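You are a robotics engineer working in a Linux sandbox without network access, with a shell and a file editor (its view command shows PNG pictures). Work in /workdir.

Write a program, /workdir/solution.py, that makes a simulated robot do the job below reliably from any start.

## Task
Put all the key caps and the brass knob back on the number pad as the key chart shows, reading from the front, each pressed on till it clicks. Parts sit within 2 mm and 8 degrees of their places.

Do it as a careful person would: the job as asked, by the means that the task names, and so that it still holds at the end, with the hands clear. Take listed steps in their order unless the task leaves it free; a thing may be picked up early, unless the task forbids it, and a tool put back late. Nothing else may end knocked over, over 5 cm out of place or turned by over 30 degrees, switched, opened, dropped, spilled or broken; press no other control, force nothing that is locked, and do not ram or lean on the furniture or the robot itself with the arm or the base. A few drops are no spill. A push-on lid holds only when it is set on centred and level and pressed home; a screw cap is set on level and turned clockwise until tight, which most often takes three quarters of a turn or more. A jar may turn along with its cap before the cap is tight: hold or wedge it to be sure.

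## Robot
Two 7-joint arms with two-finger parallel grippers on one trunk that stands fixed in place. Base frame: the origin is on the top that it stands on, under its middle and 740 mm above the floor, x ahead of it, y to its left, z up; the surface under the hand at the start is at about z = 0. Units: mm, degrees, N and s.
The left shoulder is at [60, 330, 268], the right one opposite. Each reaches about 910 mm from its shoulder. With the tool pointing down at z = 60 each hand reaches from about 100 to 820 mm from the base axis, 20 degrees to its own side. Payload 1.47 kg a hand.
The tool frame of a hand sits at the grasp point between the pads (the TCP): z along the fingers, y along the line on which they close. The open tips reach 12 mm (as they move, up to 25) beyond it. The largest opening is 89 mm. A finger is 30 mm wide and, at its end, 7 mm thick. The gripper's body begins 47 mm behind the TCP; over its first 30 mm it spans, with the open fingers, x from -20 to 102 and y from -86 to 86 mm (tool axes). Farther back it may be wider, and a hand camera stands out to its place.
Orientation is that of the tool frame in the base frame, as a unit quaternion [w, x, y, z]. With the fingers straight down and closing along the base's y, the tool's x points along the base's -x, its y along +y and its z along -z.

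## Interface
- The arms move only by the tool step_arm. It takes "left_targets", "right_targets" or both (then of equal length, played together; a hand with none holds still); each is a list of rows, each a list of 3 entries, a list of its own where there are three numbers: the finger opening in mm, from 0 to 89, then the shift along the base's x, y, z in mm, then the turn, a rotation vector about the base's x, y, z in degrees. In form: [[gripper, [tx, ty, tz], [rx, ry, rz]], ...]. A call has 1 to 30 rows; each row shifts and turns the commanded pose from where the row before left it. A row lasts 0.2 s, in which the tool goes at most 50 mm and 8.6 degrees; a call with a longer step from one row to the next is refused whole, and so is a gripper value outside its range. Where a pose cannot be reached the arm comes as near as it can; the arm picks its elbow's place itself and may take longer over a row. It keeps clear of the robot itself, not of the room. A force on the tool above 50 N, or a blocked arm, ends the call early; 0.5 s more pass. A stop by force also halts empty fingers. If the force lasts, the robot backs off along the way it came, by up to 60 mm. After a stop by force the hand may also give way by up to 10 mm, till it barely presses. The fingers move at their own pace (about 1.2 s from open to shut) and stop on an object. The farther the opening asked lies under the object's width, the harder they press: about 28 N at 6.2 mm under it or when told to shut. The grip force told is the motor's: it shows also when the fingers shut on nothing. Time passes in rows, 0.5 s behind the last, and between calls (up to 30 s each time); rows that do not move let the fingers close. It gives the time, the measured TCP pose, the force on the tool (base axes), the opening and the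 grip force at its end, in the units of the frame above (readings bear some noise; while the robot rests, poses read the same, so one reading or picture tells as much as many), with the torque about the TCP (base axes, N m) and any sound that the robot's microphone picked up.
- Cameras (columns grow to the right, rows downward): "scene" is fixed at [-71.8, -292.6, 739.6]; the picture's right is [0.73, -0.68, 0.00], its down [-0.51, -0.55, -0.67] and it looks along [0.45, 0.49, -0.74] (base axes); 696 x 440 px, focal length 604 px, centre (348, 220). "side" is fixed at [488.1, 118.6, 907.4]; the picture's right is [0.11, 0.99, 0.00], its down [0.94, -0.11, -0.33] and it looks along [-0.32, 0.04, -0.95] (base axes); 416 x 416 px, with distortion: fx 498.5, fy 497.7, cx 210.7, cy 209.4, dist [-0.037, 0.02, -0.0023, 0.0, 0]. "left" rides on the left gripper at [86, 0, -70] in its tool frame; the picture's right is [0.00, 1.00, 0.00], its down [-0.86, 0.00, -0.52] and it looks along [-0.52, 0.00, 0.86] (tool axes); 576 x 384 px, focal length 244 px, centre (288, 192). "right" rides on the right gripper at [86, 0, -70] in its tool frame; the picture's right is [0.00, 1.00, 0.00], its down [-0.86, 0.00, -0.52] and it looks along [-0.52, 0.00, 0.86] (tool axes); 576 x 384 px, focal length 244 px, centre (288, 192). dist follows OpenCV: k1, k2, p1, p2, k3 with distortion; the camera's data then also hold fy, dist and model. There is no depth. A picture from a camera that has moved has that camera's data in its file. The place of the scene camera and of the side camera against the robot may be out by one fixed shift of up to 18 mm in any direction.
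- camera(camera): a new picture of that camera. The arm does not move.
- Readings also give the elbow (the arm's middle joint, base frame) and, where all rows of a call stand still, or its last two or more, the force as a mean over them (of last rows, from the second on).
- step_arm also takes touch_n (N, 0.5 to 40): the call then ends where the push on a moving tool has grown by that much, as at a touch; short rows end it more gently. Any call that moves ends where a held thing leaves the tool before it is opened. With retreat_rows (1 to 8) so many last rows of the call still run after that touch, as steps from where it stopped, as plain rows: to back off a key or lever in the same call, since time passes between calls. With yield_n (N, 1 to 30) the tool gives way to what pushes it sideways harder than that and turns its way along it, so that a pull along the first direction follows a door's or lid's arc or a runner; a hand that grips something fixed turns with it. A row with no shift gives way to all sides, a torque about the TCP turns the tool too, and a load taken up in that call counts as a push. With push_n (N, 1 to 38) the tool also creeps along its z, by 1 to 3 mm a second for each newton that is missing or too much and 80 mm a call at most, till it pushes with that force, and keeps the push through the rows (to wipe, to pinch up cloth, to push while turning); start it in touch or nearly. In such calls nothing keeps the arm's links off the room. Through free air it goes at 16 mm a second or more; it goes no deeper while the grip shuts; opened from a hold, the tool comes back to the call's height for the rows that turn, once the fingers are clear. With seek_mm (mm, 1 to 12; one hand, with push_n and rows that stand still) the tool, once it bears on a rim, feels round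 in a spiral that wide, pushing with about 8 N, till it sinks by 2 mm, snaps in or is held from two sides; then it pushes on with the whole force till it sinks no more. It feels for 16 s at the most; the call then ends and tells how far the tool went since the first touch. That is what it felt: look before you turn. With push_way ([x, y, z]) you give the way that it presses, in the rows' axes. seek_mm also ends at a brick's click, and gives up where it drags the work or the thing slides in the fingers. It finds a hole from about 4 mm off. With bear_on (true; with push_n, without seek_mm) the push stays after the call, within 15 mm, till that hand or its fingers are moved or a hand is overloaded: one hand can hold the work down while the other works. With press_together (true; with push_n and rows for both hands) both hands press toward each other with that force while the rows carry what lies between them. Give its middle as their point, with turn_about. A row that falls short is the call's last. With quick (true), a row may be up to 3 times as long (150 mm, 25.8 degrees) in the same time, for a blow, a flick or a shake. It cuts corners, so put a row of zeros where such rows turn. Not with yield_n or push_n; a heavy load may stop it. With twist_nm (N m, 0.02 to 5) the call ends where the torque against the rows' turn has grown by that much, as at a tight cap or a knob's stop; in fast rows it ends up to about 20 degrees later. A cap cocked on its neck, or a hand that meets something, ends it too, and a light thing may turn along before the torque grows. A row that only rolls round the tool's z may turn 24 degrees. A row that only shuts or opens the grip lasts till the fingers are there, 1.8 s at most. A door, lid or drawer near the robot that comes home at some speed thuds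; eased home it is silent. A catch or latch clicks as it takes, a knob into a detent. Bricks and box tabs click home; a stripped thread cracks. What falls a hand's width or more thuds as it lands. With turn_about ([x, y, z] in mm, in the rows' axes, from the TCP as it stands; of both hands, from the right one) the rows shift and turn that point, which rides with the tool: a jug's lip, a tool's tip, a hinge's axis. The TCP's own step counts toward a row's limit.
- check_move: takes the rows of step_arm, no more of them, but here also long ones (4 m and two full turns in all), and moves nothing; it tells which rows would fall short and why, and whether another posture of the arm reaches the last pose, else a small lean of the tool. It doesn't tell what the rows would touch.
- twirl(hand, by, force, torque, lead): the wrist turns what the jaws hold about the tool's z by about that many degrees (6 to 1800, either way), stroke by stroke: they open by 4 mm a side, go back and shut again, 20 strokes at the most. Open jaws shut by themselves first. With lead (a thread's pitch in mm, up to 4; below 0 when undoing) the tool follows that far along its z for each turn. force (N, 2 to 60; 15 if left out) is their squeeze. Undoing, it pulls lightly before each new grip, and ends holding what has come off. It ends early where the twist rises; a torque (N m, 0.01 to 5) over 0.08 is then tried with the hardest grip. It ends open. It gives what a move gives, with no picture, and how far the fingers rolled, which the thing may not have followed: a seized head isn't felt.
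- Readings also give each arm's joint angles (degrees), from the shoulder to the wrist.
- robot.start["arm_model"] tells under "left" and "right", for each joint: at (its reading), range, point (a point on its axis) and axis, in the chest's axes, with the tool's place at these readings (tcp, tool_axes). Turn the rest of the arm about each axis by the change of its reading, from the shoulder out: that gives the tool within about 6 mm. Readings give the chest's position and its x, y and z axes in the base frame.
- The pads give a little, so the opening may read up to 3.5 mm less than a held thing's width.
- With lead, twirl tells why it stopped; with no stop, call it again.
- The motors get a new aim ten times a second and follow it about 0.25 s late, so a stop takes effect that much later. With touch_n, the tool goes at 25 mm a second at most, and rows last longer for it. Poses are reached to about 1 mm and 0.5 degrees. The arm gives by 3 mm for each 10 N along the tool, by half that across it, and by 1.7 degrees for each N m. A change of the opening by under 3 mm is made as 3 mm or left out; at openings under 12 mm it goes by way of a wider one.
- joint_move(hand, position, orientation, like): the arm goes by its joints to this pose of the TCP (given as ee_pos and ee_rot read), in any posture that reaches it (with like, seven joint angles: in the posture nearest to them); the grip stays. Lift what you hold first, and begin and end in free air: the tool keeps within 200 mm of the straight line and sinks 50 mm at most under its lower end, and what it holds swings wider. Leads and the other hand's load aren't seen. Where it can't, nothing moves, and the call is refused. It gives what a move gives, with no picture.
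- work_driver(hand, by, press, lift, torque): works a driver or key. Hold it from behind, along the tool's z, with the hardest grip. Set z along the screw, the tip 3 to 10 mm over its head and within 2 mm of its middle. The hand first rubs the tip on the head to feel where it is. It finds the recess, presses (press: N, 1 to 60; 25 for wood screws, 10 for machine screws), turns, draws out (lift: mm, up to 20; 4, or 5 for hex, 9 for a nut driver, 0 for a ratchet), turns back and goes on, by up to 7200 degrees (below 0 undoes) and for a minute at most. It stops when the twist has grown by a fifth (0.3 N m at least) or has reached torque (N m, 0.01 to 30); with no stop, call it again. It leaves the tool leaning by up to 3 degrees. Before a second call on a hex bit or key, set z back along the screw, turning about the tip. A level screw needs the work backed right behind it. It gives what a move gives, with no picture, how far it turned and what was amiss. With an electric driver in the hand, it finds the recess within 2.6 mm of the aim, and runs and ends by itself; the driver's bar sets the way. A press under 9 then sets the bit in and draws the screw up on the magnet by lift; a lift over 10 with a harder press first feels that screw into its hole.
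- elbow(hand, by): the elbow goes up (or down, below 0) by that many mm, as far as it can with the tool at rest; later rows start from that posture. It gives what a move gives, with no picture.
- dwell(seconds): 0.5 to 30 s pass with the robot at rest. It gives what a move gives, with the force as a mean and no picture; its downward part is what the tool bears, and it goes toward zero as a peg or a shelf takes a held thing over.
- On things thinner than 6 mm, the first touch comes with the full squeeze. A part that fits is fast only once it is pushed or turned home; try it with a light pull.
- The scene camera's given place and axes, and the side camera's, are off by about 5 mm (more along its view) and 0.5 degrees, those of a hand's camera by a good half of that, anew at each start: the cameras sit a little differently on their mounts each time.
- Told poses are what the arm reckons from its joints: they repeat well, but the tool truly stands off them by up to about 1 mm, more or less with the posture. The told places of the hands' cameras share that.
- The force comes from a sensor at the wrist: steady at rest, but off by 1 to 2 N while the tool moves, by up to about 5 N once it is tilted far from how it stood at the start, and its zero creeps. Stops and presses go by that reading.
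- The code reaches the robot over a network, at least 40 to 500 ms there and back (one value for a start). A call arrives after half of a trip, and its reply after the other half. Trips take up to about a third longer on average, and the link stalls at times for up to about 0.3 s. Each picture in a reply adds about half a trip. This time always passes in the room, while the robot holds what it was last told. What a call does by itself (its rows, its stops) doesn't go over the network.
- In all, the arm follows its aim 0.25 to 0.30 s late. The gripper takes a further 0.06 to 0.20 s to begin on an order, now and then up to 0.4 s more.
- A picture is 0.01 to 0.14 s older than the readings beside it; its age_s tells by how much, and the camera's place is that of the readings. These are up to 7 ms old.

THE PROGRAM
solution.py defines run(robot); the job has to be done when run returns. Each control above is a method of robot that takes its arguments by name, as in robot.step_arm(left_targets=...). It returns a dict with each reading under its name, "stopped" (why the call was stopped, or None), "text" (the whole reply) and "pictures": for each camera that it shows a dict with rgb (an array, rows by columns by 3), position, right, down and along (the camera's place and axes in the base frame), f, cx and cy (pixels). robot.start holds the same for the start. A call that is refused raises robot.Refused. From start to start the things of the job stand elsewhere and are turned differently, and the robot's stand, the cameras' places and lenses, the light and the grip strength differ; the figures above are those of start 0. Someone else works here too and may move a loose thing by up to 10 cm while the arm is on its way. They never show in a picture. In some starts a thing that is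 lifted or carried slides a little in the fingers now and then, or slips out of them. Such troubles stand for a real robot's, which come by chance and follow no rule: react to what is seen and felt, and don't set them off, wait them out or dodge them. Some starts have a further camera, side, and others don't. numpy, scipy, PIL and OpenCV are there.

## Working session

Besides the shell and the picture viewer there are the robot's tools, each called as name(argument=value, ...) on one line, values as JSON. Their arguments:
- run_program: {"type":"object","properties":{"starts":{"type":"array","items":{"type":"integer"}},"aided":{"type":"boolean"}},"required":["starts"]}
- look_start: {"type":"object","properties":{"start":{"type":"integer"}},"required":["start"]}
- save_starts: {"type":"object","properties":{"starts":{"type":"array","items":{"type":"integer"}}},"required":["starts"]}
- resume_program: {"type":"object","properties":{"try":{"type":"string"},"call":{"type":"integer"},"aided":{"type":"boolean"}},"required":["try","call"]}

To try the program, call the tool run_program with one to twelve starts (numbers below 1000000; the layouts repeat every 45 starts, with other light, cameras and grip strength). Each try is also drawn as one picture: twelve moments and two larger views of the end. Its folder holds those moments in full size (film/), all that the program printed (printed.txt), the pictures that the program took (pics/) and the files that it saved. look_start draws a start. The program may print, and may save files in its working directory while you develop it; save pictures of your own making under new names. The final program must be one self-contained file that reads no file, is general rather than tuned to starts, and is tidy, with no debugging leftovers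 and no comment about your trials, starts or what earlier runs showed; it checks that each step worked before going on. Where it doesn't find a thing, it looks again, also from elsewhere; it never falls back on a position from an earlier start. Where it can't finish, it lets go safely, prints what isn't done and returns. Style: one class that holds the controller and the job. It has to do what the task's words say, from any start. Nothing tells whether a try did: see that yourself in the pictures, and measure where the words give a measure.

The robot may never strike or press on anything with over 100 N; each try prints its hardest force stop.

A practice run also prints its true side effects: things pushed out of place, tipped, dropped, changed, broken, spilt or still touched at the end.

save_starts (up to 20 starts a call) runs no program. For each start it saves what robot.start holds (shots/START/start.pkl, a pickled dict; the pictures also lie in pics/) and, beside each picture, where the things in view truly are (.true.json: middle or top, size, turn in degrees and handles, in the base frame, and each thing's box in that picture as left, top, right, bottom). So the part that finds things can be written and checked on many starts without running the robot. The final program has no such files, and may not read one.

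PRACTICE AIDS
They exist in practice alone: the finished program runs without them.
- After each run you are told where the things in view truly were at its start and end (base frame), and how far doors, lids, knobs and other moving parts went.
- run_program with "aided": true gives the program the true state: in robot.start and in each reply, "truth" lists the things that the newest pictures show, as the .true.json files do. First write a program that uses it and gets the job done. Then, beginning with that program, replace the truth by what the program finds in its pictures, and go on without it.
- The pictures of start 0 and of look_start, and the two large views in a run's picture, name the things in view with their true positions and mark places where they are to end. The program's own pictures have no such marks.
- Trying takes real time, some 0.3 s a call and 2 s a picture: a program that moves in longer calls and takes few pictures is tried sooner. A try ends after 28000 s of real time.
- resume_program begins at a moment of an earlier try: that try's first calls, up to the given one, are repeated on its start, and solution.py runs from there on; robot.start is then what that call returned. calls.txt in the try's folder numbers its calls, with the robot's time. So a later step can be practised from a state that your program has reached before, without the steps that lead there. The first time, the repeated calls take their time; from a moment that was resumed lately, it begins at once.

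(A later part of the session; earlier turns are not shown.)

```bash
cd /workdir; ls; ls runs | tail -15; sed -n 1,330p dev/job.py
```

```text
dev
pics
runs
shots
solution.py
start0
029_start21
029_start26
029_start31
029_start38
029_start4
029_start44
029_start8
030_start0
030_start10
030_start13
030_start21
030_start31
030_start38
030_start4
030_start44
"""Puts the key caps and the brass knob back on the number pad, with the left arm and its camera."""
import base64
import zlib
from collections import Counter, namedtuple
from itertools import product

import cv2
import numpy as np
from scipy.optimize import least_squares
from scipy.spatial import ConvexHull
from scipy.spatial.transform import Rotation

# The key chart: row from the back and column from the left of each key's switch.
CHART = {
    "lock": (0, 0), "divide": (0, 1), "times": (0, 2), "minus": (0, 3),
    "seven": (1, 0), "eight": (1, 1), "nine": (1, 2), "plus": (1.5, 3),
    "four": (2, 0), "five": (2, 1), "six": (2, 2),
    "one": (3, 0), "two": (3, 1), "three": (3, 2), "enter": (3.5, 3),
    "zero": (4, 0.5), "dot": (4, 2),
}
PITCH = 19.05
# Places on the pad: x to its back, y to its left.
SEATS = {name: np.array([2 - row, 1.5 - column]) * PITCH for name, (row, column) in CHART.items()}
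SHAFT = np.array([65.1, -28.6])
# Where a held part is tried on its stem, one after the other: mm along the tool's x and y.
FEELERS = [(0, 0), (1.3, 0), (-1.3, 0), (0, 1.3), (0, -1.3), (2, 1.2), (2, -1.2), (-2, 1.2), (-2, -1.2)]
KNOB = "knob"
DARK_CAPS = ("lock", "divide", "times", "minus", "plus")
# A part's top face: mm along its legend and across it. A cap's foot is larger by SKIRT.
TOPS = {name: (14.8, 14.8) for name in CHART}
TOPS.update({"zero": (33.8, 14.8), "plus": (14.8, 33.8), "enter": (14.8, 33.8), KNOB: (19.4, 19.4)})
SKIRT = 3.2
# A part's colour: lowest and highest hue in degrees, lowest and highest saturation.
COLOURS = {name: (0, 360, 0, 0.22) if name in DARK_CAPS else (12, 80, 0.055, 0.32) for name in CHART}
COLOURS.update({"enter": (8, 36, 0.45, 1), KNOB: (34, 66, 0.38, 1)})
# Least likeness to its pattern at which a part counts as seen.
LIKENESS = {name: 0.89 for name in CHART}
LIKENESS.update({"enter": 0.66, "lock": 0.85, KNOB: 0.87})

# The caps' legends in the chart's order, one below the other, 14 mm square (plus: 32 mm high):
# 2.5 pixels a millimetre, ink from 0 to 7, packed with zlib.
LEGENDS = """
eNrtXImW3CgMtA7w///x6gB8IdQvnc0kM+2X9CRjNcYYSqWS8Lb9zAMZ7RNCCyh7kbO848KkVhaTihuKFRBsgKBNI1OzKaXIaTGBWmGjnTeqRb8nf6m1
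UrDor3FTE1STnYFrQdLm3UTPq0nprey0oZyGWqD1Rc24megpNUe5yDCxHtTaWxkmfDWRO9cu70xFTukAaJ+OCxX5pGrfrIULHRcqbTwBxqd+yF//Af3U
9zyAnvPs9issj/un2yTEgt4Y6yRClulEbJPruFA1Ey6I+oeoiDXwuSE0E5CnszHJ9zd54HyxaH2xtuSMzTQqha4zHPunNOKtFOLzkoDKSAQks9X7Iv9l
+e/5Sto8g3RQ78juS8YF+Hqp2Y/vMzUwuyMYgBCDVt33sm6H9z1pRRqpWSNiwkkjNe1JrVkjRa7zbk8ErPaCSxN6pZFas0bkduDtRva8kewBygrMHqCi
B/4kd06CcfcDHwP7OK7DqC5XXXP7NDd9f1wwO74HQGE2Y3TeJTa07zUzqYtW3Ccor1CqwLO1wraE3AR5hpkgMFnVKfrHDDOB/QGX/qhpNiLK0ZpFYYyI
pLdS4nUN3YQgGnvuXZHrwPQqo7/6j0lnDDgqS5cLi/H0posOC6A+RhAo2nmGydo2+jOSbs3u2iZ8M1nxuZcmQ2oizIa+CRuA6Uhecex2lBshazhW+0ed
4JhyxuNoTdL2OX5qrJu4xkZdLscTPp4mNTd5tIKnQzuCP4un/ORJ9wuMbOue83Q8CPTfxche6Ad35mHHdP5fhmbuIXVo1EGoy4+cqAswYKRrHXdo+JmR
O4kts8gkjQpdW8oCx6Sv+EIjWcincXDJe5LcjgbT6Zik0Vp+naY0JiF53pUXxi01QWb+HxeYhSHrWMRNVBwjdMlVDjDnAofuBhoDo/Bd3IgklhBEUsF3
CGnI4n1UXNP14VZC1S9am6l3OExgkxaBxOS4UjfBYUJqcr4B6iak3m60In0Z6uDQS3sUZv+WP18cXaZgajFSFLX0Sae0YI+VD5W1WHXzeDFx9wzhUjlW
iCo1EGFPYqKCEyfLFtsqWgl2GmMJ8y7TwPJAMUP3hQWbwF5qFHwa4OoSiPFBb5ou/Q5vaAEzNNjewqRmrRxoSRFYgU4CnfU6OtEDUIenTGCh/IEE/iYD
MC41DyJ8b4HhlonVhiayrBdLyU0UmojCvjaTaybg2hfDIM1CxCbSD1XiF62ADopaZYKQNpSqSn9N7J0AGRCvJJo27WzBxpPOJiaXhUyvC8kedtnDBdtJ
VMimXljTUI/0YrTURisxeqhiNNgFR/zGmoFY8DdtyuAwzgmQj24hjpmOyWTiRXhFhvw5c0qGYiY6pkpMZ7GxZQgfoydrxOOXBSd237gvMxgGZLWucMyX
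7C/jGGgcfs67wQQ2jLUYLbHpS48FZRlwNDJmJrL0Nby/JBzVy6Nmg40pqbmcv5qQnzeC5BfCGx3Elh7VKyiBMgp3hbMGO5Y4FfqlvaC50oDOwVzSDJ71
wSo3/MbZ68/xOT7HBYs4oy8K7plJmrM3k+03mNR3TJpiZerLXLyClugqHpXMxCvcbxLwUzJSk/0kIovJQ45uKQu7kB/4lLZu8SDE6ko+dLX+jgfw0mSo
8PZ8AYSPH/ocn+NzDInxcdwLVxx0T1mFBzZDvefvnirNVyRb8ovAM0/+9ALzgodzwFYTCV1zJEmVHtVlBOuXoSSCtcrjZQRLFruuTNCFzEXOphU4A8fj
Qi7pQZxNgdLOcKzddg8ddtdSMSbiqxCBsyCLbsSC5kJEPabw7L6BeupZL5SEzLmEsHEypVz6yEyI+ffIZBAofmdKCxNJrqchLETW4t2nUt9M0MJ75Fnl
vJuAFmeR65TBhVwG0CA9NGnhPAatWFrEP3EqiCp1VxHTYne9468tM1DC1o5YybfDJDKMFv0+AJyjCVlVc1L4j+YUp5nE12b+KybY5bgQPKpWjpdYpbea
NZcGo/yRV75ZWBJ1SoGbbSaUMK1zVv1y7TAfxNzkEGDvs3dkWMP88ugkLDJiOmaa44xvyDTtdXaupfgUL2E1w125e8PJXxBssk68NhTGVJkse68YxUK2
5US1vWePDNx0j47013bqwMxLKKUCz7fMTTZf0k1AnKCUqZOGcoh9d9DTRG/K08XSnQnugiWB2w4axLxI90+gWUbHkJJUykYlSaWYNL5OpZj2Dsv1OgT8
BRzuv54ouBAYaN4mpn3F+E0NK4VpVJ6HOzTIq38tV77H+RiGLnxAxHRx4AuuTUKUOsYlNDlGNy7ZGc8o7K4/aV2LC2TG4gxxtcHCRm2vZVm+YmWJ8M7a
gDUhU5y8ZRQeVZLQGIulS0izKncCQ5YuNhSy6hPPpdxNFC4chRxI7jdmOxa99l9zMpoyuZt43nkDg9PNylJCEDo2EcDCUfw12lUeV1JJSrPalFpwHPaQ
ZNGKRhG4rAETvqEprFV1nU8QTgvwvqVJXmG3/6kLLU26wq7OAiCUGErf7DEFKqhDv9mD24LzPoLya6X/iHd3dscX4S43E3jU5o4NwT3hi1MTo2RG13Qr
6cOk6PYu8JI/wzl49sVL5dzEKdnDpGtlbgLT7oKHlltEyaBVMjdYREKkJBb/eryTkeW13IFeLlVj1oa1K4iRD277ixQ0Q2ffvx0Xzip3hHWQNXD7t5TF
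QrqsgbOQ0CyWtCK3MAaTWdT1ajYLzCyyLagpzDnHXOm/tqNklOyXAMdOevR0wsCl/n/e7bUWnYakyERJUKUYYO+LACs3Pl5vcHyvVySDlbxosYzulRes
OEp8ncBZobExMy809lpgOJBJXIi5ci180WpAr6a5VSSTgxgZm1JExROYGZAyugrnAa7u3NdW+nOAvhvDf1iQayRxGnf/MfwCrw5K+FhdFXX2Ir29rlDK
N4aGDl9Qah8lbbT286+hVKoBp5X5kFAYsvK61cr2bbGYhboWX655AeevEDCAz3XGqMBxxBFRpfYJpDgq5h7vQohVP8dcH7tYIxsY9aZGlk3vdShiFKhz
/Zkzd2LkkquVx9EokzjpVi43QUsEKEBdY0swAXmzwrxucg/52O7D6ozVRGuF4WrSBDFpRdUKAyK6t9LkVlLWJTCM2xa8HwZwy7YAA+FnI+H/g8mJb8Rj
Xk65rr43yNMwrXy09FcBHZOzI4XW/MjputsblNjk0YZY2or6Sv3ZXmCkL00qAGNV1opuoi8rIvOvco4qwFja/X1K+gthUlzMRB3pgF8nNtbKpq1Ue4mO
/mbUKZWqvMSa1XMkJ/StONRf3dMCHsTj9UfH9qRP6c7n+E74oKHl2u1xXRIyJwLCKOpi76HFiyaehCyoJ+MXhf1Dp+aIkR2C+MqkLfNQkDtO/BMmL9zR
MajhuMAQ++OcCrVntNjBa8TRnzTH8ady+LreN1GTDFPXyd7So/PvvvImJuM+7h2iHBKCb1jFLutPWnH6hxQL9AidAkKU5cDRii1umHe3mQAEG8mOCyHl
1OzjE/9pEug7s5L4tezZ1nKy19ksg0Y23XudkamL+pjD3+QBLP2kzT6GO3COuKZK2WlHxGxRm6iugpOTX5q20hCE0PfnxyZeSja/UDPR119SYEJNC/MH
PW9F1TNT7brq/3RqLbwBz0Dge87gcfwHR3pDHQ==
"""

# Every other row first: there the fingers have room, and these caps then guide those between them.
ORDER = sorted(CHART, key=lambda name: (CHART[name][0] % 1, CHART[name][0] % 2)) + [KNOB]

# Heights above the desk and of the parts, in mm.
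MAT_TOP = 4.0
CAP_HEIGHT, KNOB_HEIGHT, KNOB_CHAMFER = 12.0, 15.0, 2.0
CAP_TOP, KNOB_TOP = 16.0, 19.0
STEM_MIDDLE, STEM_TOP, SHAFT_TOP = 26.5, 29.3, 30.3
RESTING_TOP, SEATED_TOP = 38.1, 37.0
TRAVEL_Z = 105.0
TRAVEL_FLOOR = 58.0
# Longest stage of a joint move, in mm. Short ones keep the arm on the planned way, and slow with a part in hand.
STAGE, STAGE_LADEN = 170.0, 35.0

# The pad, its cradle and its switches as blocks: x and y on the pad, half length, half width, height.
PAD_BLOCKS = [(11, 0, 78, 58, 3), (11, 0, 67, 47, 19), (*SHAFT, 6, 6, 22), (*SHAFT, 3, 3, SHAFT_TOP)]
PAD_BLOCKS += [(11 + x, y, 15, 15, 13) for x in (-63, 63) for y in (-43, 43)]
PAD_BLOCKS += [(*seat, half, half, top) for seat in SEATS.values() for half, top in ((7, 25), (2.5, STEM_TOP))]

# Outline of the arm, stretched upward, from the shoulder: link, radius, centre line.
ARM_OUTLINE = [
    (0, 52, [(0, 0, -250), (0, 0, 0)]),
    (1, 56, [(0, 0, 0), (0, -65, 0), (0, -62, 130), (0, 0, 150)]),
    (2, 58, [(0, 0, 190), (52, -22, 293), (52, 20, 293)]),
    (3, 58, [(52, 55, 293), (-25, 50, 400), (-25, 0, 410), (-25, 0, 470)]),
    (4, 45, [(-25, 0, 470), (-25, 48, 560), (-25, 48, 636)]),
    (5, 43, [(-25, 40, 636), (-25, -28, 636), (-25, 0, 636), (-101, 0, 690)]),
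    (5, 42, [(-101, 0, 630), (-101, 0, 730)]),
]
# Outline of the hand in the tool frame: radius, centre; mirrored in y.
HAND_OUTLINE = [
    (19, (88, 0, -76)), (12, (60, 0, -97)), (22, (-40, 5, -94)), (36, (0, 22, -70)),
    (38, (0, 14, -120)), (16, (0, 52, -52)), (18, (0, 28, -15)), (8, (0, 8, 18)),
]
DOWN = np.diag([-1.0, 1.0, -1.0])
UP = np.array([0.0, 0.0, 1.0])
CUBE_TURNS = Rotation.create_group("O").as_matrix()

# To set a part on: the tool's turn against it, its offset along the fingers' width, and the tool's yaw at the pad.
Grip = namedtuple("Grip", "turn offset seat_yaw")
# To move a part however it lies: the tool's yaw, lean and place, the openings to and at the grip, the lean to let go.
Hold = namedtuple("Hold", "yaw lean position opening width last_lean")
# A part's shape: corners, faces' normals, edges with the two faces at each, surface points with their faces and shades.
Solid = namedtuple("Solid", "corners normals edges sides points faces shades")


class Setback(Exception):
    """A step did not work out."""


def turn(axis, degrees):
    return Rotation.from_euler(axis, degrees, degrees=True).as_matrix()


def facing(yaw, lean=0.0):
    """Tool orientation with the fingers down, leaning about the line on which they close."""
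    return turn("z", yaw) @ DOWN @ turn("y", lean)


def heading(yaw):
    return np.array([np.cos(np.radians(yaw)), np.sin(np.radians(yaw))])


def tip_reach(opening):
    """How far the fingertips stand beyond the TCP."""
    return 55 * np.sqrt(1 - ((opening - 18) / 110) ** 2) - 30


def wrap(degrees):
    return (degrees + 180.0) % 360.0 - 180.0


def project(view, points):
    seen = (points - view["position"]) @ view["axes"].T
    return seen[..., :2] / np.maximum(seen[..., 2:], 1.0) * view["f"] + view["centre"]


def unproject(view, pixels, height):
    rays = np.c_[(pixels - view["centre"]) / view["f"], np.ones(len(pixels))] @ view["axes"]
    return view["position"] + rays * ((height - view["position"][2]) / np.minimum(rays[:, 2:], -1e-3))


def in_sight(view, points, margin):
    """Whether points show in the picture, so many pixels clear of its edge and of the shut fingers."""
    column, row = project(view, points).T
    aside = np.abs(column - view["centre"][0])
    return (aside < view["centre"][0] - margin) & (row > margin) & (row < np.clip(200 + 0.7 * aside, 234, 285) - margin)


def sample(view, image, points):
    """The image's values at a grid of points in the room; NaN outside the picture."""
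    pixels = project(view, points).astype(np.float32) - 0.5
    return cv2.remap(image, pixels[..., 0], pixels[..., 1], cv2.INTER_LINEAR, borderValue=(np.nan,) * 3)


def top_view(view, image, centre, yaw, size, scale):
    """The level plane through centre as seen from above, with yaw pointing right; scale in pixels a mm."""
    across, down = ((np.arange(round(mm * scale)) - (round(mm * scale) - 1) / 2) / scale for mm in size)
    right, up = np.r_[heading(yaw), 0], np.r_[heading(yaw + 90), 0]
    return np.nan_to_num(sample(view, image, centre + across[:, None] * right - down[:, None, None] * up))


def has_colour(rgb, name):
    """Which pixels have the colour of a part."""
    low_hue, high_hue, palest, deepest = COLOURS[name]
    return cv2.inRange(cv2.cvtColor(rgb, cv2.COLOR_RGB2HSV), (low_hue, palest, 12.0), (high_hue, deepest, 999.0)) > 0


def correlate(image, pattern):
    return cv2.matchTemplate(image, pattern, cv2.TM_CCOEFF_NORMED)


def correlate_shaded(image, pattern):
    """Like correlate, but blind to shading that varies smoothly over the pattern."""
    image = np.log(image + 10)
    image -= image.mean()
    rows, columns = np.indices(pattern.shape) / len(pattern)
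    shapes = [rows ** a * columns ** b for a in range(3) for b in range(3 - a)] + [pattern]
    basis, weights = np.linalg.qr(np.reshape(shapes, (7, -1)).T)
    basis = np.float32(basis * np.sign(np.diag(weights))).T
    *shading, shared = (cv2.matchTemplate(image, shape.reshape(pattern.shape), cv2.TM_CCORR) for shape in basis)
    energy = cv2.matchTemplate(image ** 2, np.ones_like(pattern), cv2.TM_CCORR) - np.square(shading).sum(0)
    return shared / np.sqrt(np.maximum(energy, 0.1))


def summit(values, index):
    """Where a parabola through a highest value and its neighbours peaks."""
    if not 0 < index < len(values) - 1:
        return float(index)
    before, top, after = values[index - 1:index + 2]
    return index + 0.5 * (before - after) / min(before - 2 * top + after, -1e-9)


class NumberPadJob:
    def __init__(self, robot):
        self.robot = robot
        self.state = robot.start
        self.aim, self.aim_rot = self.position, self.rotation
        self.opening = self.state["left_opening"]
        self.clicks = 0
        self.mount = np.zeros(6)
        self.walls = []
        self.mats = []
        self.pad = None
        self.tint = np.ones(3, np.float32)
        self.patterns = {}
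        self.loose = {}
        self.fallen = {}
        self.seated = set()
        self.last_seen = {}
        self.failures = Counter()
        self.read_legends()
        self.read_arm_model()

    # ---------------------------------------------------------------- readings

    @property
    def position(self):
        return np.array(self.state["left_ee_pos"])

    @property
    def rotation(self):
        return Rotation.from_quat(np.roll(self.state["left_ee_rot"], -1)).as_matrix()

    @property
    def joints(self):
        return np.array(self.state["left_joint angles"])

    # ---------------------------------------------------------------- arm model and planning

    def read_arm_model(self):
        model = self.state["arm_model"]["left"]
        chest, origin = np.array(self.state["chest axes"]), np.array(self.state["chest position"])
        self.limits = np.array(model["range"])
        self.pivots = model["point"] @ chest + origin
        self.axes = model["axis"] @ chest
        self.axes /= np.linalg.norm(self.axes, axis=1, keepdims=True)
        self.tcp = model["tcp"] @ chest + origin
        self.tool = Rotation.from_matrix((model["tool_axes"] @ chest).T).as_matrix()
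        stretched = self.forward(-np.array([model["at"]]))
        self.tcp, self.tool, self.pivots, self.axes = (part[0] for part in stretched[:4])
        balls = [(6, radius, *(self.tcp + self.tool @ (x, side * y, z)))
                 for radius, (x, y, z) in HAND_OUTLINE for side in (-1, 1)]
        for link, radius, line in ARM_OUTLINE:
            for a, b in zip(line, line[1:]):
                count = 2 + int(np.linalg.norm(np.subtract(a, b)) // 40)
                balls += [(link, radius, *(self.pivots[0] + point)) for point in np.linspace(a, b, count)]
        balls = np.unique(np.round(balls), axis=0)
        self.ball_link, self.ball_radius, self.ball_centre = balls[:, 0].astype(int), balls[:, 1], balls[:, 2:]

    def forward(self, postures):
        """For each posture: TCP, tool axes, and each joint's pivot, axis, link turn and link shift."""
        rot, shift = np.tile(np.eye(3), (len(postures), 1, 1)), np.zeros((len(postures), 3))
        links = []
        for pivot, axis, angle in zip(self.pivots, self.axes, np.radians(postures).T[:, :, None, None]):
            cross = np.cross(np.eye(3), axis)
            moved = rot @ pivot + shift
            rot = rot @ (np.eye(3) + np.sin(angle) * cross + (1 - np.cos(angle)) * (cross @ cross))
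            shift = moved - rot @ pivot
            links.append((moved, rot @ axis, rot, shift))
        return (rot @ self.tcp + shift, rot @ self.tool, *(np.stack(part, 1) for part in zip(*links)))

    def inverse(self, position, rotation, postures, keep_wrist):
        """Draws the postures to a tool pose; also tells which of them got there."""
        postures = np.array(postures, float)
        for _ in range(25 if keep_wrist else 12):
            tcp, tool, pivots, axes, _, _ = self.forward(postures)
            miss = np.c_[(position - tcp) / 300, Rotation.from_matrix(rotation @ tool.transpose(0, 2, 1)).as_rotvec()]
            jacobian = np.concatenate([np.cross(axes, tcp[:, None] - pivots) / 300, axes], 2)
            if keep_wrist:
                jacobian[:, 4] = 0
            normal = jacobian.transpose(0, 2, 1) @ jacobian + 1e-4 * np.eye(6)
            step = (jacobian @ np.linalg.solve(normal, miss[..., None]))[..., 0]
            postures += np.degrees(step / np.maximum(1, np.abs(step).max(1, keepdims=True) / 0.4))
        return postures, np.abs(miss).max(1) < 2e-3

    def postures_for(self, position, rotation):
        """The arm's postures for a tool pose, all round the roll of the forearm."""
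        away = position - self.pivots[0]
        bearing = -np.degrees(np.arctan2(away[1], away[0]))
        seeds = np.array([[bearing - twist, 10, twist, 140, roll, bend, 0]
                          for roll in range(-160, 161, 10) for bend in (-35, 35) for twist in (-50, 50)], float)
        offset = rotation @ self.forward(seeds)[1].transpose(0, 2, 1)
        seeds[:, 6] = np.degrees(np.arctan2(offset[:, 1, 0], offset[:, 0, 0]))
        postures, reached = self.inverse(position, rotation, seeds, keep_wrist=True)
        postures = postures[reached]
        postures = np.vstack([postures, postures * [1, -1, 1, 1, 1, 1, 1] + [180, 0, 180, 0, 0, 0, 0]])
        postures[:, ::2] = wrap(postures[:, ::2])
        return postures[np.unique(np.round(postures / 3), axis=0, return_index=True)[1]]

    def clearances(self, postures):
        """For each posture: mm to the room, mm to the robot, degrees to a joint's end, lowest height."""
        _, _, _, _, rots, shifts = self.forward(postures)
        link, radius = self.ball_link, self.ball_radius
        balls = np.einsum("nbij,bj->nbi", rots[:, link], self.ball_centre) + shifts[:, link]
        outer, inner, far = link > 1, link <= 1, link >= 5
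        room = np.min([(offset - balls @ normal - radius)[:, outer].min(1) for normal, offset in self.walls], 0)
        gaps = np.linalg.norm(balls[:, inner, None] - balls[:, None, far], axis=3) - radius[inner, None] - radius[far]
        mast = (np.linalg.norm(balls[..., :2], axis=2) - radius).min(1) - 40
        ends = np.minimum(postures - self.limits[:, 0], self.limits[:, 1] - postures).min(1)
        return room, np.minimum(gaps.min((1, 2)) - 20, mast), ends, (balls[..., 2] - radius)[:, outer].min(1)

    def strain(self, postures, slack):
        """How cramped each posture is, with so many mm more kept from the room; infinite where it is not safe."""
        room, body, ends, _ = self.clearances(postures)
        room = room - slack
        elbow = self.forward(postures)[2][:, 3, 2]
        lack = np.maximum(0, [1 - room / 40, 1 - body / 25, 1 - ends / 30, 1 - np.abs(postures[:, 1]) / 12,
                              (520 - elbow) / 200])
        return np.where((room > 6) & (body > 4) & (ends > 10), [4, 1, 2, 0.3, 0.6] @ lack ** 2, np.inf)

    def plan(self, rotation, *stops, slack=0.0, after=None):
        """The best posture at the first stop from which the tool can slide to the others, and its cost."""
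        first = postures = self.postures_for(stops[0], rotation)
```

```bash
cd /workdir; sed -n 330,680p dev/job.py
```

```text
        first = postures = self.postures_for(stops[0], rotation)
        if not len(first):
            return np.inf, None
        cost = self.strain(first, slack)
        for stop in stops[1:]:
            postures, reached = self.inverse(stop, rotation, postures, keep_wrist=False)
            cost = np.where(reached, np.maximum(cost, self.strain(postures, slack)), np.inf)
        cost += np.abs(first - (self.joints if after is None else after)) @ [1, 1, 1, 1, 1.5, 1.5, 0.3] / 1000
        return cost.min(), first[cost.argmin()] if np.isfinite(cost.min()) else None

    def way_length(self, *postures):
        """How far the TCP travels in straight joint moves through the postures."""
        way = np.vstack([np.linspace(a, b, 16) for a, b in zip(postures, postures[1:])])
        return np.linalg.norm(np.diff(self.forward(way)[0], axis=0), axis=1).sum()

    def route(self, goal):
        """Postures that lead to the goal in straight joint moves, clear of the room and the robot."""
        start = self.joints
        ends = np.array(self.clearances(np.array([start, goal]))).min(1)
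        least = np.minimum([20, 12, 8, TRAVEL_FLOOR], ends - [3, 3, 3, 1])

        def is_clear(a, b):
            way = np.linspace(a, b, 3 + int(np.abs(a - b).max() / 4))
            tilt = self.forward(way)[1][:, 2, 2].max()
            return tilt < -0.3 and (np.array(self.clearances(way)).min(1) > least).all()

        def shortened(way):
            for index in random.integers(1, len(way) - 1, 250):
                before, after, via = way[index - 1], way[index + 1], way[index] + random.normal(0, 8, 7)
                shorter = self.way_length(before, via, after) < self.way_length(before, way[index], after)
                if shorter and is_clear(before, via) and is_clear(via, after):
                    way[index] = via
            return way

        if is_clear(start, goal):
            return [goal]
        random = np.random.default_rng(0)
        trees = [[[start]], [[goal]]]
        for spread in np.repeat([10, 20, 30, 45, 60], 12):
            vias = start + random.random((40, 1)) * (goal - start) + random.normal(0, spread, (40, 7))
            vias = vias[(np.array(self.clearances(vias)).T > [30, 20, 15, 90]).all(1)]
            for via in vias[:12]:
                ways = [next((way for way in tree[:1] + tree[:0:-1][:3] if is_clear(way[-1], via)), None) for tree in trees]
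                if ways[0] and ways[1]:
                    return shortened(ways[0] + [via] + ways[1][::-1])[1:]
                for tree, way in zip(trees, ways):
                    if way:
                        tree.append(way + [via])
        raise Setback("no clear way for the arm")

    # ---------------------------------------------------------------- motion

    def slide(self, position=None, rotation=None, opening=None, step=30.0, rest=0, **options):
        """Moves the tool straight. Tells whether it was stopped on the way."""
        position = self.aim if position is None else np.array(position, float)
        rotation = self.aim_rot if rotation is None else rotation
        self.opening = self.opening if opening is None else float(opening)
        shift = position - self.aim
        swing = Rotation.from_matrix(rotation @ self.aim_rot.T).as_rotvec(degrees=True)
        count = int(np.clip(np.ceil(max(np.linalg.norm(shift) / step, np.linalg.norm(swing) / 6)), 1, 30 - rest))
        rows = [[self.opening, (shift / count).tolist(), (swing / count).tolist()]] * count
        rows += [[self.opening, [0, 0, 0], [0, 0, 0]]] * rest
        self.state = self.robot.step_arm(left_targets=rows, **options)
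        self.clicks += "snap" in self.state["text"]
        short = np.linalg.norm(position - self.position) > 5 + np.linalg.norm(self.state["left_wrist_force"]) / 2
        if "out of reach" in self.state["text"] or short and not self.state["stopped"]:
            self.aim, self.aim_rot = self.position, self.rotation
            raise Setback("a pose was out of reach")
        if not self.state["stopped"]:
            self.aim, self.aim_rot = position, rotation
        elif "as much as was asked" in self.state["text"]:
            done = (self.position - self.aim) @ shift / max(shift @ shift, 1e-6)
            self.aim = self.aim + done * shift
            self.aim_rot = Rotation.from_rotvec(np.clip(done, 0, 1) * swing, degrees=True).as_matrix() @ self.aim_rot
        else:
            self.aim, self.aim_rot = self.position, self.rotation
            raise Setback(f"the arm was stopped ({self.state['stopped']})")
        return bool(self.state["stopped"])

    def approach(self, position, rotation=None, step=30.0):
        """Moves through what should be free air, ready to stop at a touch."""
        if self.slide(position, rotation, step=step, touch_n=5):
            raise Setback("something stands in the way")

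    def feel_down(self, reach, force=1.5):
        """Lowers the tool till it bears lightly on something. Gives its height there."""
        if not self.slide(self.aim - reach * UP, step=0.6, touch_n=force):
            raise Setback("nothing was felt below the fingers")
        return self.position[2]

    def sink_to(self, height):
        """Lowers the tool till it reads near the height; the joints move in jumps of a millimetre."""
        for _ in range(4):
            miss = height - self.position[2]
            if abs(miss) < 0.62:
                break
            self.approach(self.aim + miss * UP, step=1.0)

    def swing_to(self, posture, position=None, rotation=None):
        """Moves by the joints, in shorter stages where a long one is refused."""
        if position is None:
            position, rotation = (part[0] for part in self.forward(posture[None])[:2])
        quaternion = np.roll(Rotation.from_matrix(rotation).as_quat(), 1)
        try:
            self.state = self.robot.joint_move(hand="left", position=position.tolist(),
                                               orientation=quaternion.tolist(), like=posture.tolist())
        except self.robot.Refused as refusal:
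            if np.abs(posture - self.joints).max() < 14:
                raise Setback(f"the arm refused a move ({refusal})")
            self.swing_to((posture + self.joints) / 2)
            self.swing_to(posture, position, rotation)
        self.aim, self.aim_rot = position, rotation
        if self.state["stopped"]:
            self.aim, self.aim_rot = self.position, self.rotation
            raise Setback("the arm was stopped on its way")

    def rise(self, height=TRAVEL_Z):
        if self.position[2] < height - 8:
            self.slide(np.r_[self.aim[:2], height])

    def travel(self, position, rotation, posture):
        """Goes through free air to a tool pose in the given posture."""
        if posture is None:
            raise Setback("there is no room for the arm")
        self.rise()
        stages, longest = [self.joints], STAGE_LADEN if self.holds_something() else STAGE
        for via in self.route(posture):
            stages.extend(np.linspace(stages[-1], via, 2 + int(self.way_length(stages[-1], via) // longest))[1:])
        for stage in stages[1:-1]:
            self.swing_to(stage)
        self.swing_to(posture, position, rotation)

    def park_right_arm(self):
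        here = np.array(self.state["right_ee_pos"])
        lift = np.array([0, 0, max(0.0, 340 - here[2])])
        across = np.r_[np.array([340, -340]) - here[:2], 0]
        opening = self.state["right_opening"]
        rows = [[opening, (lift / 3).tolist(), [0, 0, 0]]] * 3 + [[opening, (across / 15).tolist(), [0, 0, 0]]] * 15
        self.state = self.robot.step_arm(right_targets=rows)
        self.walls.append((np.array([0.0, -1.0, 0.0]), -self.state["right_ee_pos"][1] - 90))

    # ---------------------------------------------------------------- pictures

    def view_of(self, picture, mount):
        """A picture with its camera, shifted and turned on its mount."""
        axes = np.array([picture["right"], picture["down"], picture["along"]])
        rgb = picture["rgb"] / self.tint
        return {"rgb": rgb, "grey": rgb.mean(2), "f": picture["f"],
                "centre": np.array([picture["cx"], picture["cy"]]),
                "position": picture["position"] + mount[:3] @ axes,
                "axes": Rotation.from_rotvec(mount[3:], degrees=True).as_matrix() @ axes}

    def snapshot(self):
        self.state = {**self.state, **self.robot.camera(camera="left")}
        self.clicks += "snap" in self.state["text"]
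        return self.state["pictures"]["left"]

    def look(self):
        return self.view_of(self.snapshot(), self.mount)

    def face(self, spot, yaws=range(0, 360, 45), beyond=28):
        """Brings the empty hand's camera over a spot on the desk. Tells whether there was room for that."""
        for height in (TRAVEL_Z, 150.0, 210.0):
            options = []
            for yaw in yaws:
                position = np.r_[spot + beyond * heading(yaw), height]
                cost, posture = self.plan(facing(yaw), position)
                options.append((cost, position, facing(yaw), posture))
            cost, *pose = min(options, key=lambda option: option[0])
            if cost < 3:
                self.travel(*pose)
                if self.opening:
                    self.slide(opening=0, rest=2)
                return True
        return False

    # ---------------------------------------------------------------- the room

    def mat_outlines(self, view):
        """The green mats' outlines on the desk."""
        red, green, blue = cv2.split(cv2.GaussianBlur(view["rgb"], (0, 0), 1))
        teal = (green > 1.22 * red + 3) & (blue > red + 0.25 * (green - red)) & (green > blue)
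        teal = cv2.morphologyEx(teal.astype(np.uint8), cv2.MORPH_OPEN, np.ones((3, 3)))
        outlines = []
        for contour in cv2.findContours(teal, cv2.RETR_EXTERNAL, cv2.CHAIN_APPROX_NONE)[0]:
            hull = cv2.convexHull(unproject(view, contour[:, 0] + 0.5, MAT_TOP)[:, :2].astype(np.float32))[:, 0]
            if len(contour) > 40 and 3000 < cv2.contourArea(hull) < 36000:
                outlines.append(hull)
        return outlines

    def edge_beyond(self, view, points, yaw, overhang, reach):
        """The nearest long straight edge on the desk beyond the points: its normal and its offset."""
        image = np.log(cv2.GaussianBlur(view["rgb"], (0, 0), 0.8) + 8)
        edges = []
        for angle in yaw + np.arange(-20, 21):
            normal, along = heading(angle), heading(angle + 90)
            offsets = (points @ normal).max() + np.arange(0, reach, 2.0)
            span = np.linspace((points @ along).min() - overhang, (points @ along).max() + overhang, 80)
            grid = offsets[:, None, None] * normal + span[:, None] * along
            strip = sample(view, image, np.dstack([grid, np.zeros(grid.shape[:2])]))
            steps = strip[4:] - strip[:-4]
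            visible = np.isfinite(steps[..., 0]).sum(1) > 20
            contrast = np.zeros(len(steps))
            contrast[visible] = np.linalg.norm(np.nanmedian(steps[visible], 1), axis=1)
            peaks = np.nonzero((contrast[1:-1] >= contrast[:-2]) & (contrast[1:-1] > contrast[2:]))[0] + 1
            edges += [(contrast[i], 2 * i, normal, offsets[i + 2]) for i in peaks if contrast[i] > 0.15]
        if not edges:
            return heading(yaw), (points @ heading(yaw)).max() + 25
        clear = min(0.45, 0.5 * max(edge[0] for edge in edges))
        nearest = min(edge[1] for edge in edges if edge[0] > clear)
        return max((edge for edge in edges if edge[1] < nearest + 16), key=lambda edge: edge[0])[2:]

    def read_room(self, view):
        """Finds the two mats, the wall beside them and the key chart that leans behind them."""
        mats = sorted(self.mat_outlines(view), key=lambda outline: -outline[:, 1].mean())
        if len(mats) < 2:
            raise Setback("the mats are not in view")
        self.mats = mats[:2]
        wall, wall_offset = self.edge_beyond(view, mats[0], 90, 40, 200)
        ahead = np.degrees(np.arctan2(wall[1], wall[0])) - 90
        chart, chart_offset = self.edge_beyond(view, np.vstack(self.mats), ahead, -30, 150)
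        self.ahead = ahead
        self.walls[1:] = [(np.r_[wall, 0], wall_offset - 10), (np.r_[0.866 * chart, -0.5], 0.866 * (chart_offset - 5))]

    def widen_mats(self, view):
        """Adds what the view shows of the mats to their outlines."""
        for outline in self.mat_outlines(view):
            for index, mat in enumerate(self.mats):
                joined = cv2.convexHull(np.vstack([mat, outline]))[:, 0]
                if cv2.contourArea(joined) < 36000 and cv2.intersectConvexConvex(mat, outline)[0] > 500:
                    self.mats[index] = joined

    def read_tint(self, view):
        """Takes the light's colour from the grey desk around the mats."""
        rims = []
        for mat in self.mats:
            corners = cv2.boxPoints(cv2.minAreaRect(mat))
            rim = np.linspace(corners, np.roll(corners, 1, 0), 25).reshape(-1, 2)
            rims.append(rim + 0.12 * (rim - corners.mean(0)))
        rims = np.array(rims)
        colours = sample(view, view["rgb"], np.dstack([rims, np.zeros(rims.shape[:2])])).reshape(-1, 3)
        colours = colours[colours.mean(1) > 30]
        self.tint *= np.median(colours / colours.mean(1, keepdims=True), 0)

    # ---------------------------------------------------------------- finding the parts

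    def read_legends(self):
        ink = np.frombuffer(zlib.decompress(base64.b64decode(LEGENDS)), np.uint8).reshape(-1, 35) / np.float32(7)
        ends = np.cumsum([80 if name == "plus" else 35 for name in CHART])
        self.legends = dict(zip(CHART, np.split(ink, ends[:-1])))

    def pattern(self, name, scale, blur, margin):
        """How a cap's top looks from above, with so many mm around it."""
        key = name, scale, blur, margin
        if key not in self.patterns:
            face, ink, around = {"enter": (1, 0.6, 0.75)}.get(name, (0.3, 1, 0.3) if name in DARK_CAPS else (1, 0.15, 0.65))
            image = np.full((440, 440), around, np.float32)
            width, height = (round(5 * mm) for mm in TOPS[name])
            image[220 - height:220 + height, 220 - width:220 + width] = face
            legend = cv2.resize(self.legends[name], None, fx=4, fy=4, interpolation=cv2.INTER_CUBIC)
            image[220 - len(legend) // 2:220 + len(legend) // 2, 150:290] += legend * (ink - face)
            image = cv2.GaussianBlur(image, (0, 0), 10 * blur)
            size = [round((mm + 2 * margin) * scale) for mm in TOPS[name]]
            shrink = np.c_[np.eye(2), np.zeros(2)] * scale / 10
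            shrink[:, 2] = (np.array(size) - 1) / 2 - 219.5 * scale / 10
            self.patterns[key] = cv2.warpAffine(image, shrink, size)
        return self.patterns[key]

    def match(self, view, image, pattern, scale, centre, yaw, reach, compare=correlate):
        """The best place for a pattern within reach of centre: its likeness and the place."""
        size = (np.array(pattern.shape[::-1]) + 2 * round(reach * scale)) / scale
        scores = compare(top_view(view, image, centre, yaw, size, scale), pattern)
        row, column = np.unravel_index(scores.argmax(), scores.shape)
        right, down = np.array([summit(scores[row], column), summit(scores[:, column], row)]) - round(reach * scale)
        return scores.max(), centre + np.r_[right * heading(yaw) - down * heading(yaw + 90), 0] / scale

    def fit_cap(self, view, name, centre, yaw, reach=2.0, play=9):
        """Lays a cap's legend on the picture near a guess: likeness, middle of the top, yaw."""
        blur = max((0.25, 0.55, 0.9), key=lambda blur: self.match(
            view, view["grey"], self.pattern(name, 4, blur, -0.9), 4, centre, yaw, reach)[0])
        if play:
            rim = self.pattern(name, 4, blur, 0.8 if name in ("enter", "dot", "zero") else -0.4)
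            scores = [self.match(view, view["grey"], rim, 4, centre, yaw + by, reach)[0] for by in range(-play, play + 1, 3)]
            yaw = yaw - play + 3 * summit(scores, int(np.argmax(scores)))
        if name == "enter":
            return (*self.fit_shaded(view, name, centre, yaw, reach), yaw)
        return (*self.match(view, view["grey"], self.pattern(name, 4, blur, -0.9), 4, centre, yaw, reach), yaw)

    def fit_shaded(self, view, name, centre, yaw, reach):
        """Lays a cap's legend on a shaded part of the picture: likeness, middle of the top."""
        patterns = [self.pattern(name, 4, blur, -0.9) for blur in (0.25, 0.55, 0.9)]
        if name in ("zero", "enter"):
            row, column = np.array(patterns[0].shape) // 2 - 26
            patterns = [pattern[row:row + 52, column:column + 52] for pattern in patterns]
        fits = (self.match(view, view["grey"], pattern, 4, centre, yaw, reach, correlate_shaded) for pattern in patterns)
        return max(fits, key=lambda fit: fit[0])

    def fit_knob(self, view, centre, reach):
        """Lays the far rim of the knob's top on the picture near a guess: likeness, middle of the top, yaw."""
        away = centre[:2] - view["position"][:2]
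        yaw = np.degrees(np.arctan2(away[1], away[0]))
        red, green, blue = cv2.split(view["rgb"])
        brass = np.clip(np.minimum(red, 1.4 * green) - 1.25 * blue, 0, None) / (view["grey"] + 60)
        rows, columns = np.mgrid[-49.5:50, -9.5:50] / 4
        rim = 1 / (1 + np.exp((np.hypot(rows, columns) - TOPS[KNOB][0] / 2) / 0.35))
        ahead = np.r_[5 * heading(yaw), -KNOB_CHAMFER]
        score, place = self.match(view, brass, rim.astype(np.float32), 4, centre + ahead, yaw, reach)
        return score, place - ahead, 0.0

    def looks_like(self, view, name, centre, yaw):
        patch = top_view(view, view["rgb"], centre, yaw, np.subtract(TOPS[name], 3), 1)
        return has_colour(np.median(patch, (0, 1), keepdims=True), name).all()

    def legend_guesses(self, view, centre, size):
        """Rough places and turns of whatever resembles a legend in a square around centre."""
        scale, guesses = 1.5, []
        rgb = cv2.GaussianBlur(view["rgb"], (0, 0), 0.6)
        for yaw in range(0, 90, 10):
            plan = top_view(view, rgb, centre, yaw, (size, size), scale)
            colours, plan = cv2.blur(plan, (15, 15)), plan.mean(2)
            for name in set(CHART) - {"enter"}:
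                likely = has_colour(colours, name)
                for quarter in range(4):
                    pattern = np.rot90(self.pattern(name, scale, 0.7, 1.2 if name == "dot" else 0), quarter)
                    scores, (top, left) = correlate(plan, pattern), np.array(pattern.shape) // 2
                    scores *= likely[top:top + scores.shape[0], left:left + scores.shape[1]]
                    _, score, _, corner = cv2.minMaxLoc(scores)
                    right, down = (corner + np.array(pattern.shape[::-1]) / 2 - len(plan) / 2) / scale
                    place = centre + np.r_[right * heading(yaw) - down * heading(yaw + 90), 0]
                    guesses.append((score, name, place, yaw + 90 * quarter))
        kept = []
        for score, name, place, yaw in sorted(guesses, key=lambda guess: -guess[0]):
            near = [guess for guess in kept if np.linalg.norm(guess[1] - place) < 6]
            known = any(other == name and abs(wrap(yaw - angle)) < 25 for other, _, angle in near)
            if score > 0.55 and len(near) < 6 and not known:
                kept.append((name, place, yaw))
        return kept

    def blobs(self, view, name, centre, size):
        """Middles and long axes of the things of a part's colour and about its size in a square around centre."""
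        plan = top_view(view, cv2.GaussianBlur(view["rgb"], (0, 0), 0.7), centre, 0, (size, size), 2)
        mask = has_colour(plan, name).astype(np.uint8)
        blobs = []
        for contour in cv2.findContours(cv2.morphologyEx(mask, cv2.MORPH_OPEN, np.ones((7, 7))),
                                        cv2.RETR_EXTERNAL, cv2.CHAIN_APPROX_SIMPLE)[0]:
            moments = cv2.moments(contour)
            if 0.45 < moments["m00"] / 4 / np.prod(TOPS[name]) < 3:
                right, down = (np.array([moments["m10"], moments["m01"]]) / moments["m00"] + 0.5 - len(mask) / 2) / 2
                axis = -np.degrees(np.arctan2(2 * moments["mu11"], moments["mu20"] - moments["mu02"])) / 2
                blobs.append((centre + (right, -down, 0), axis))
        return blobs
```

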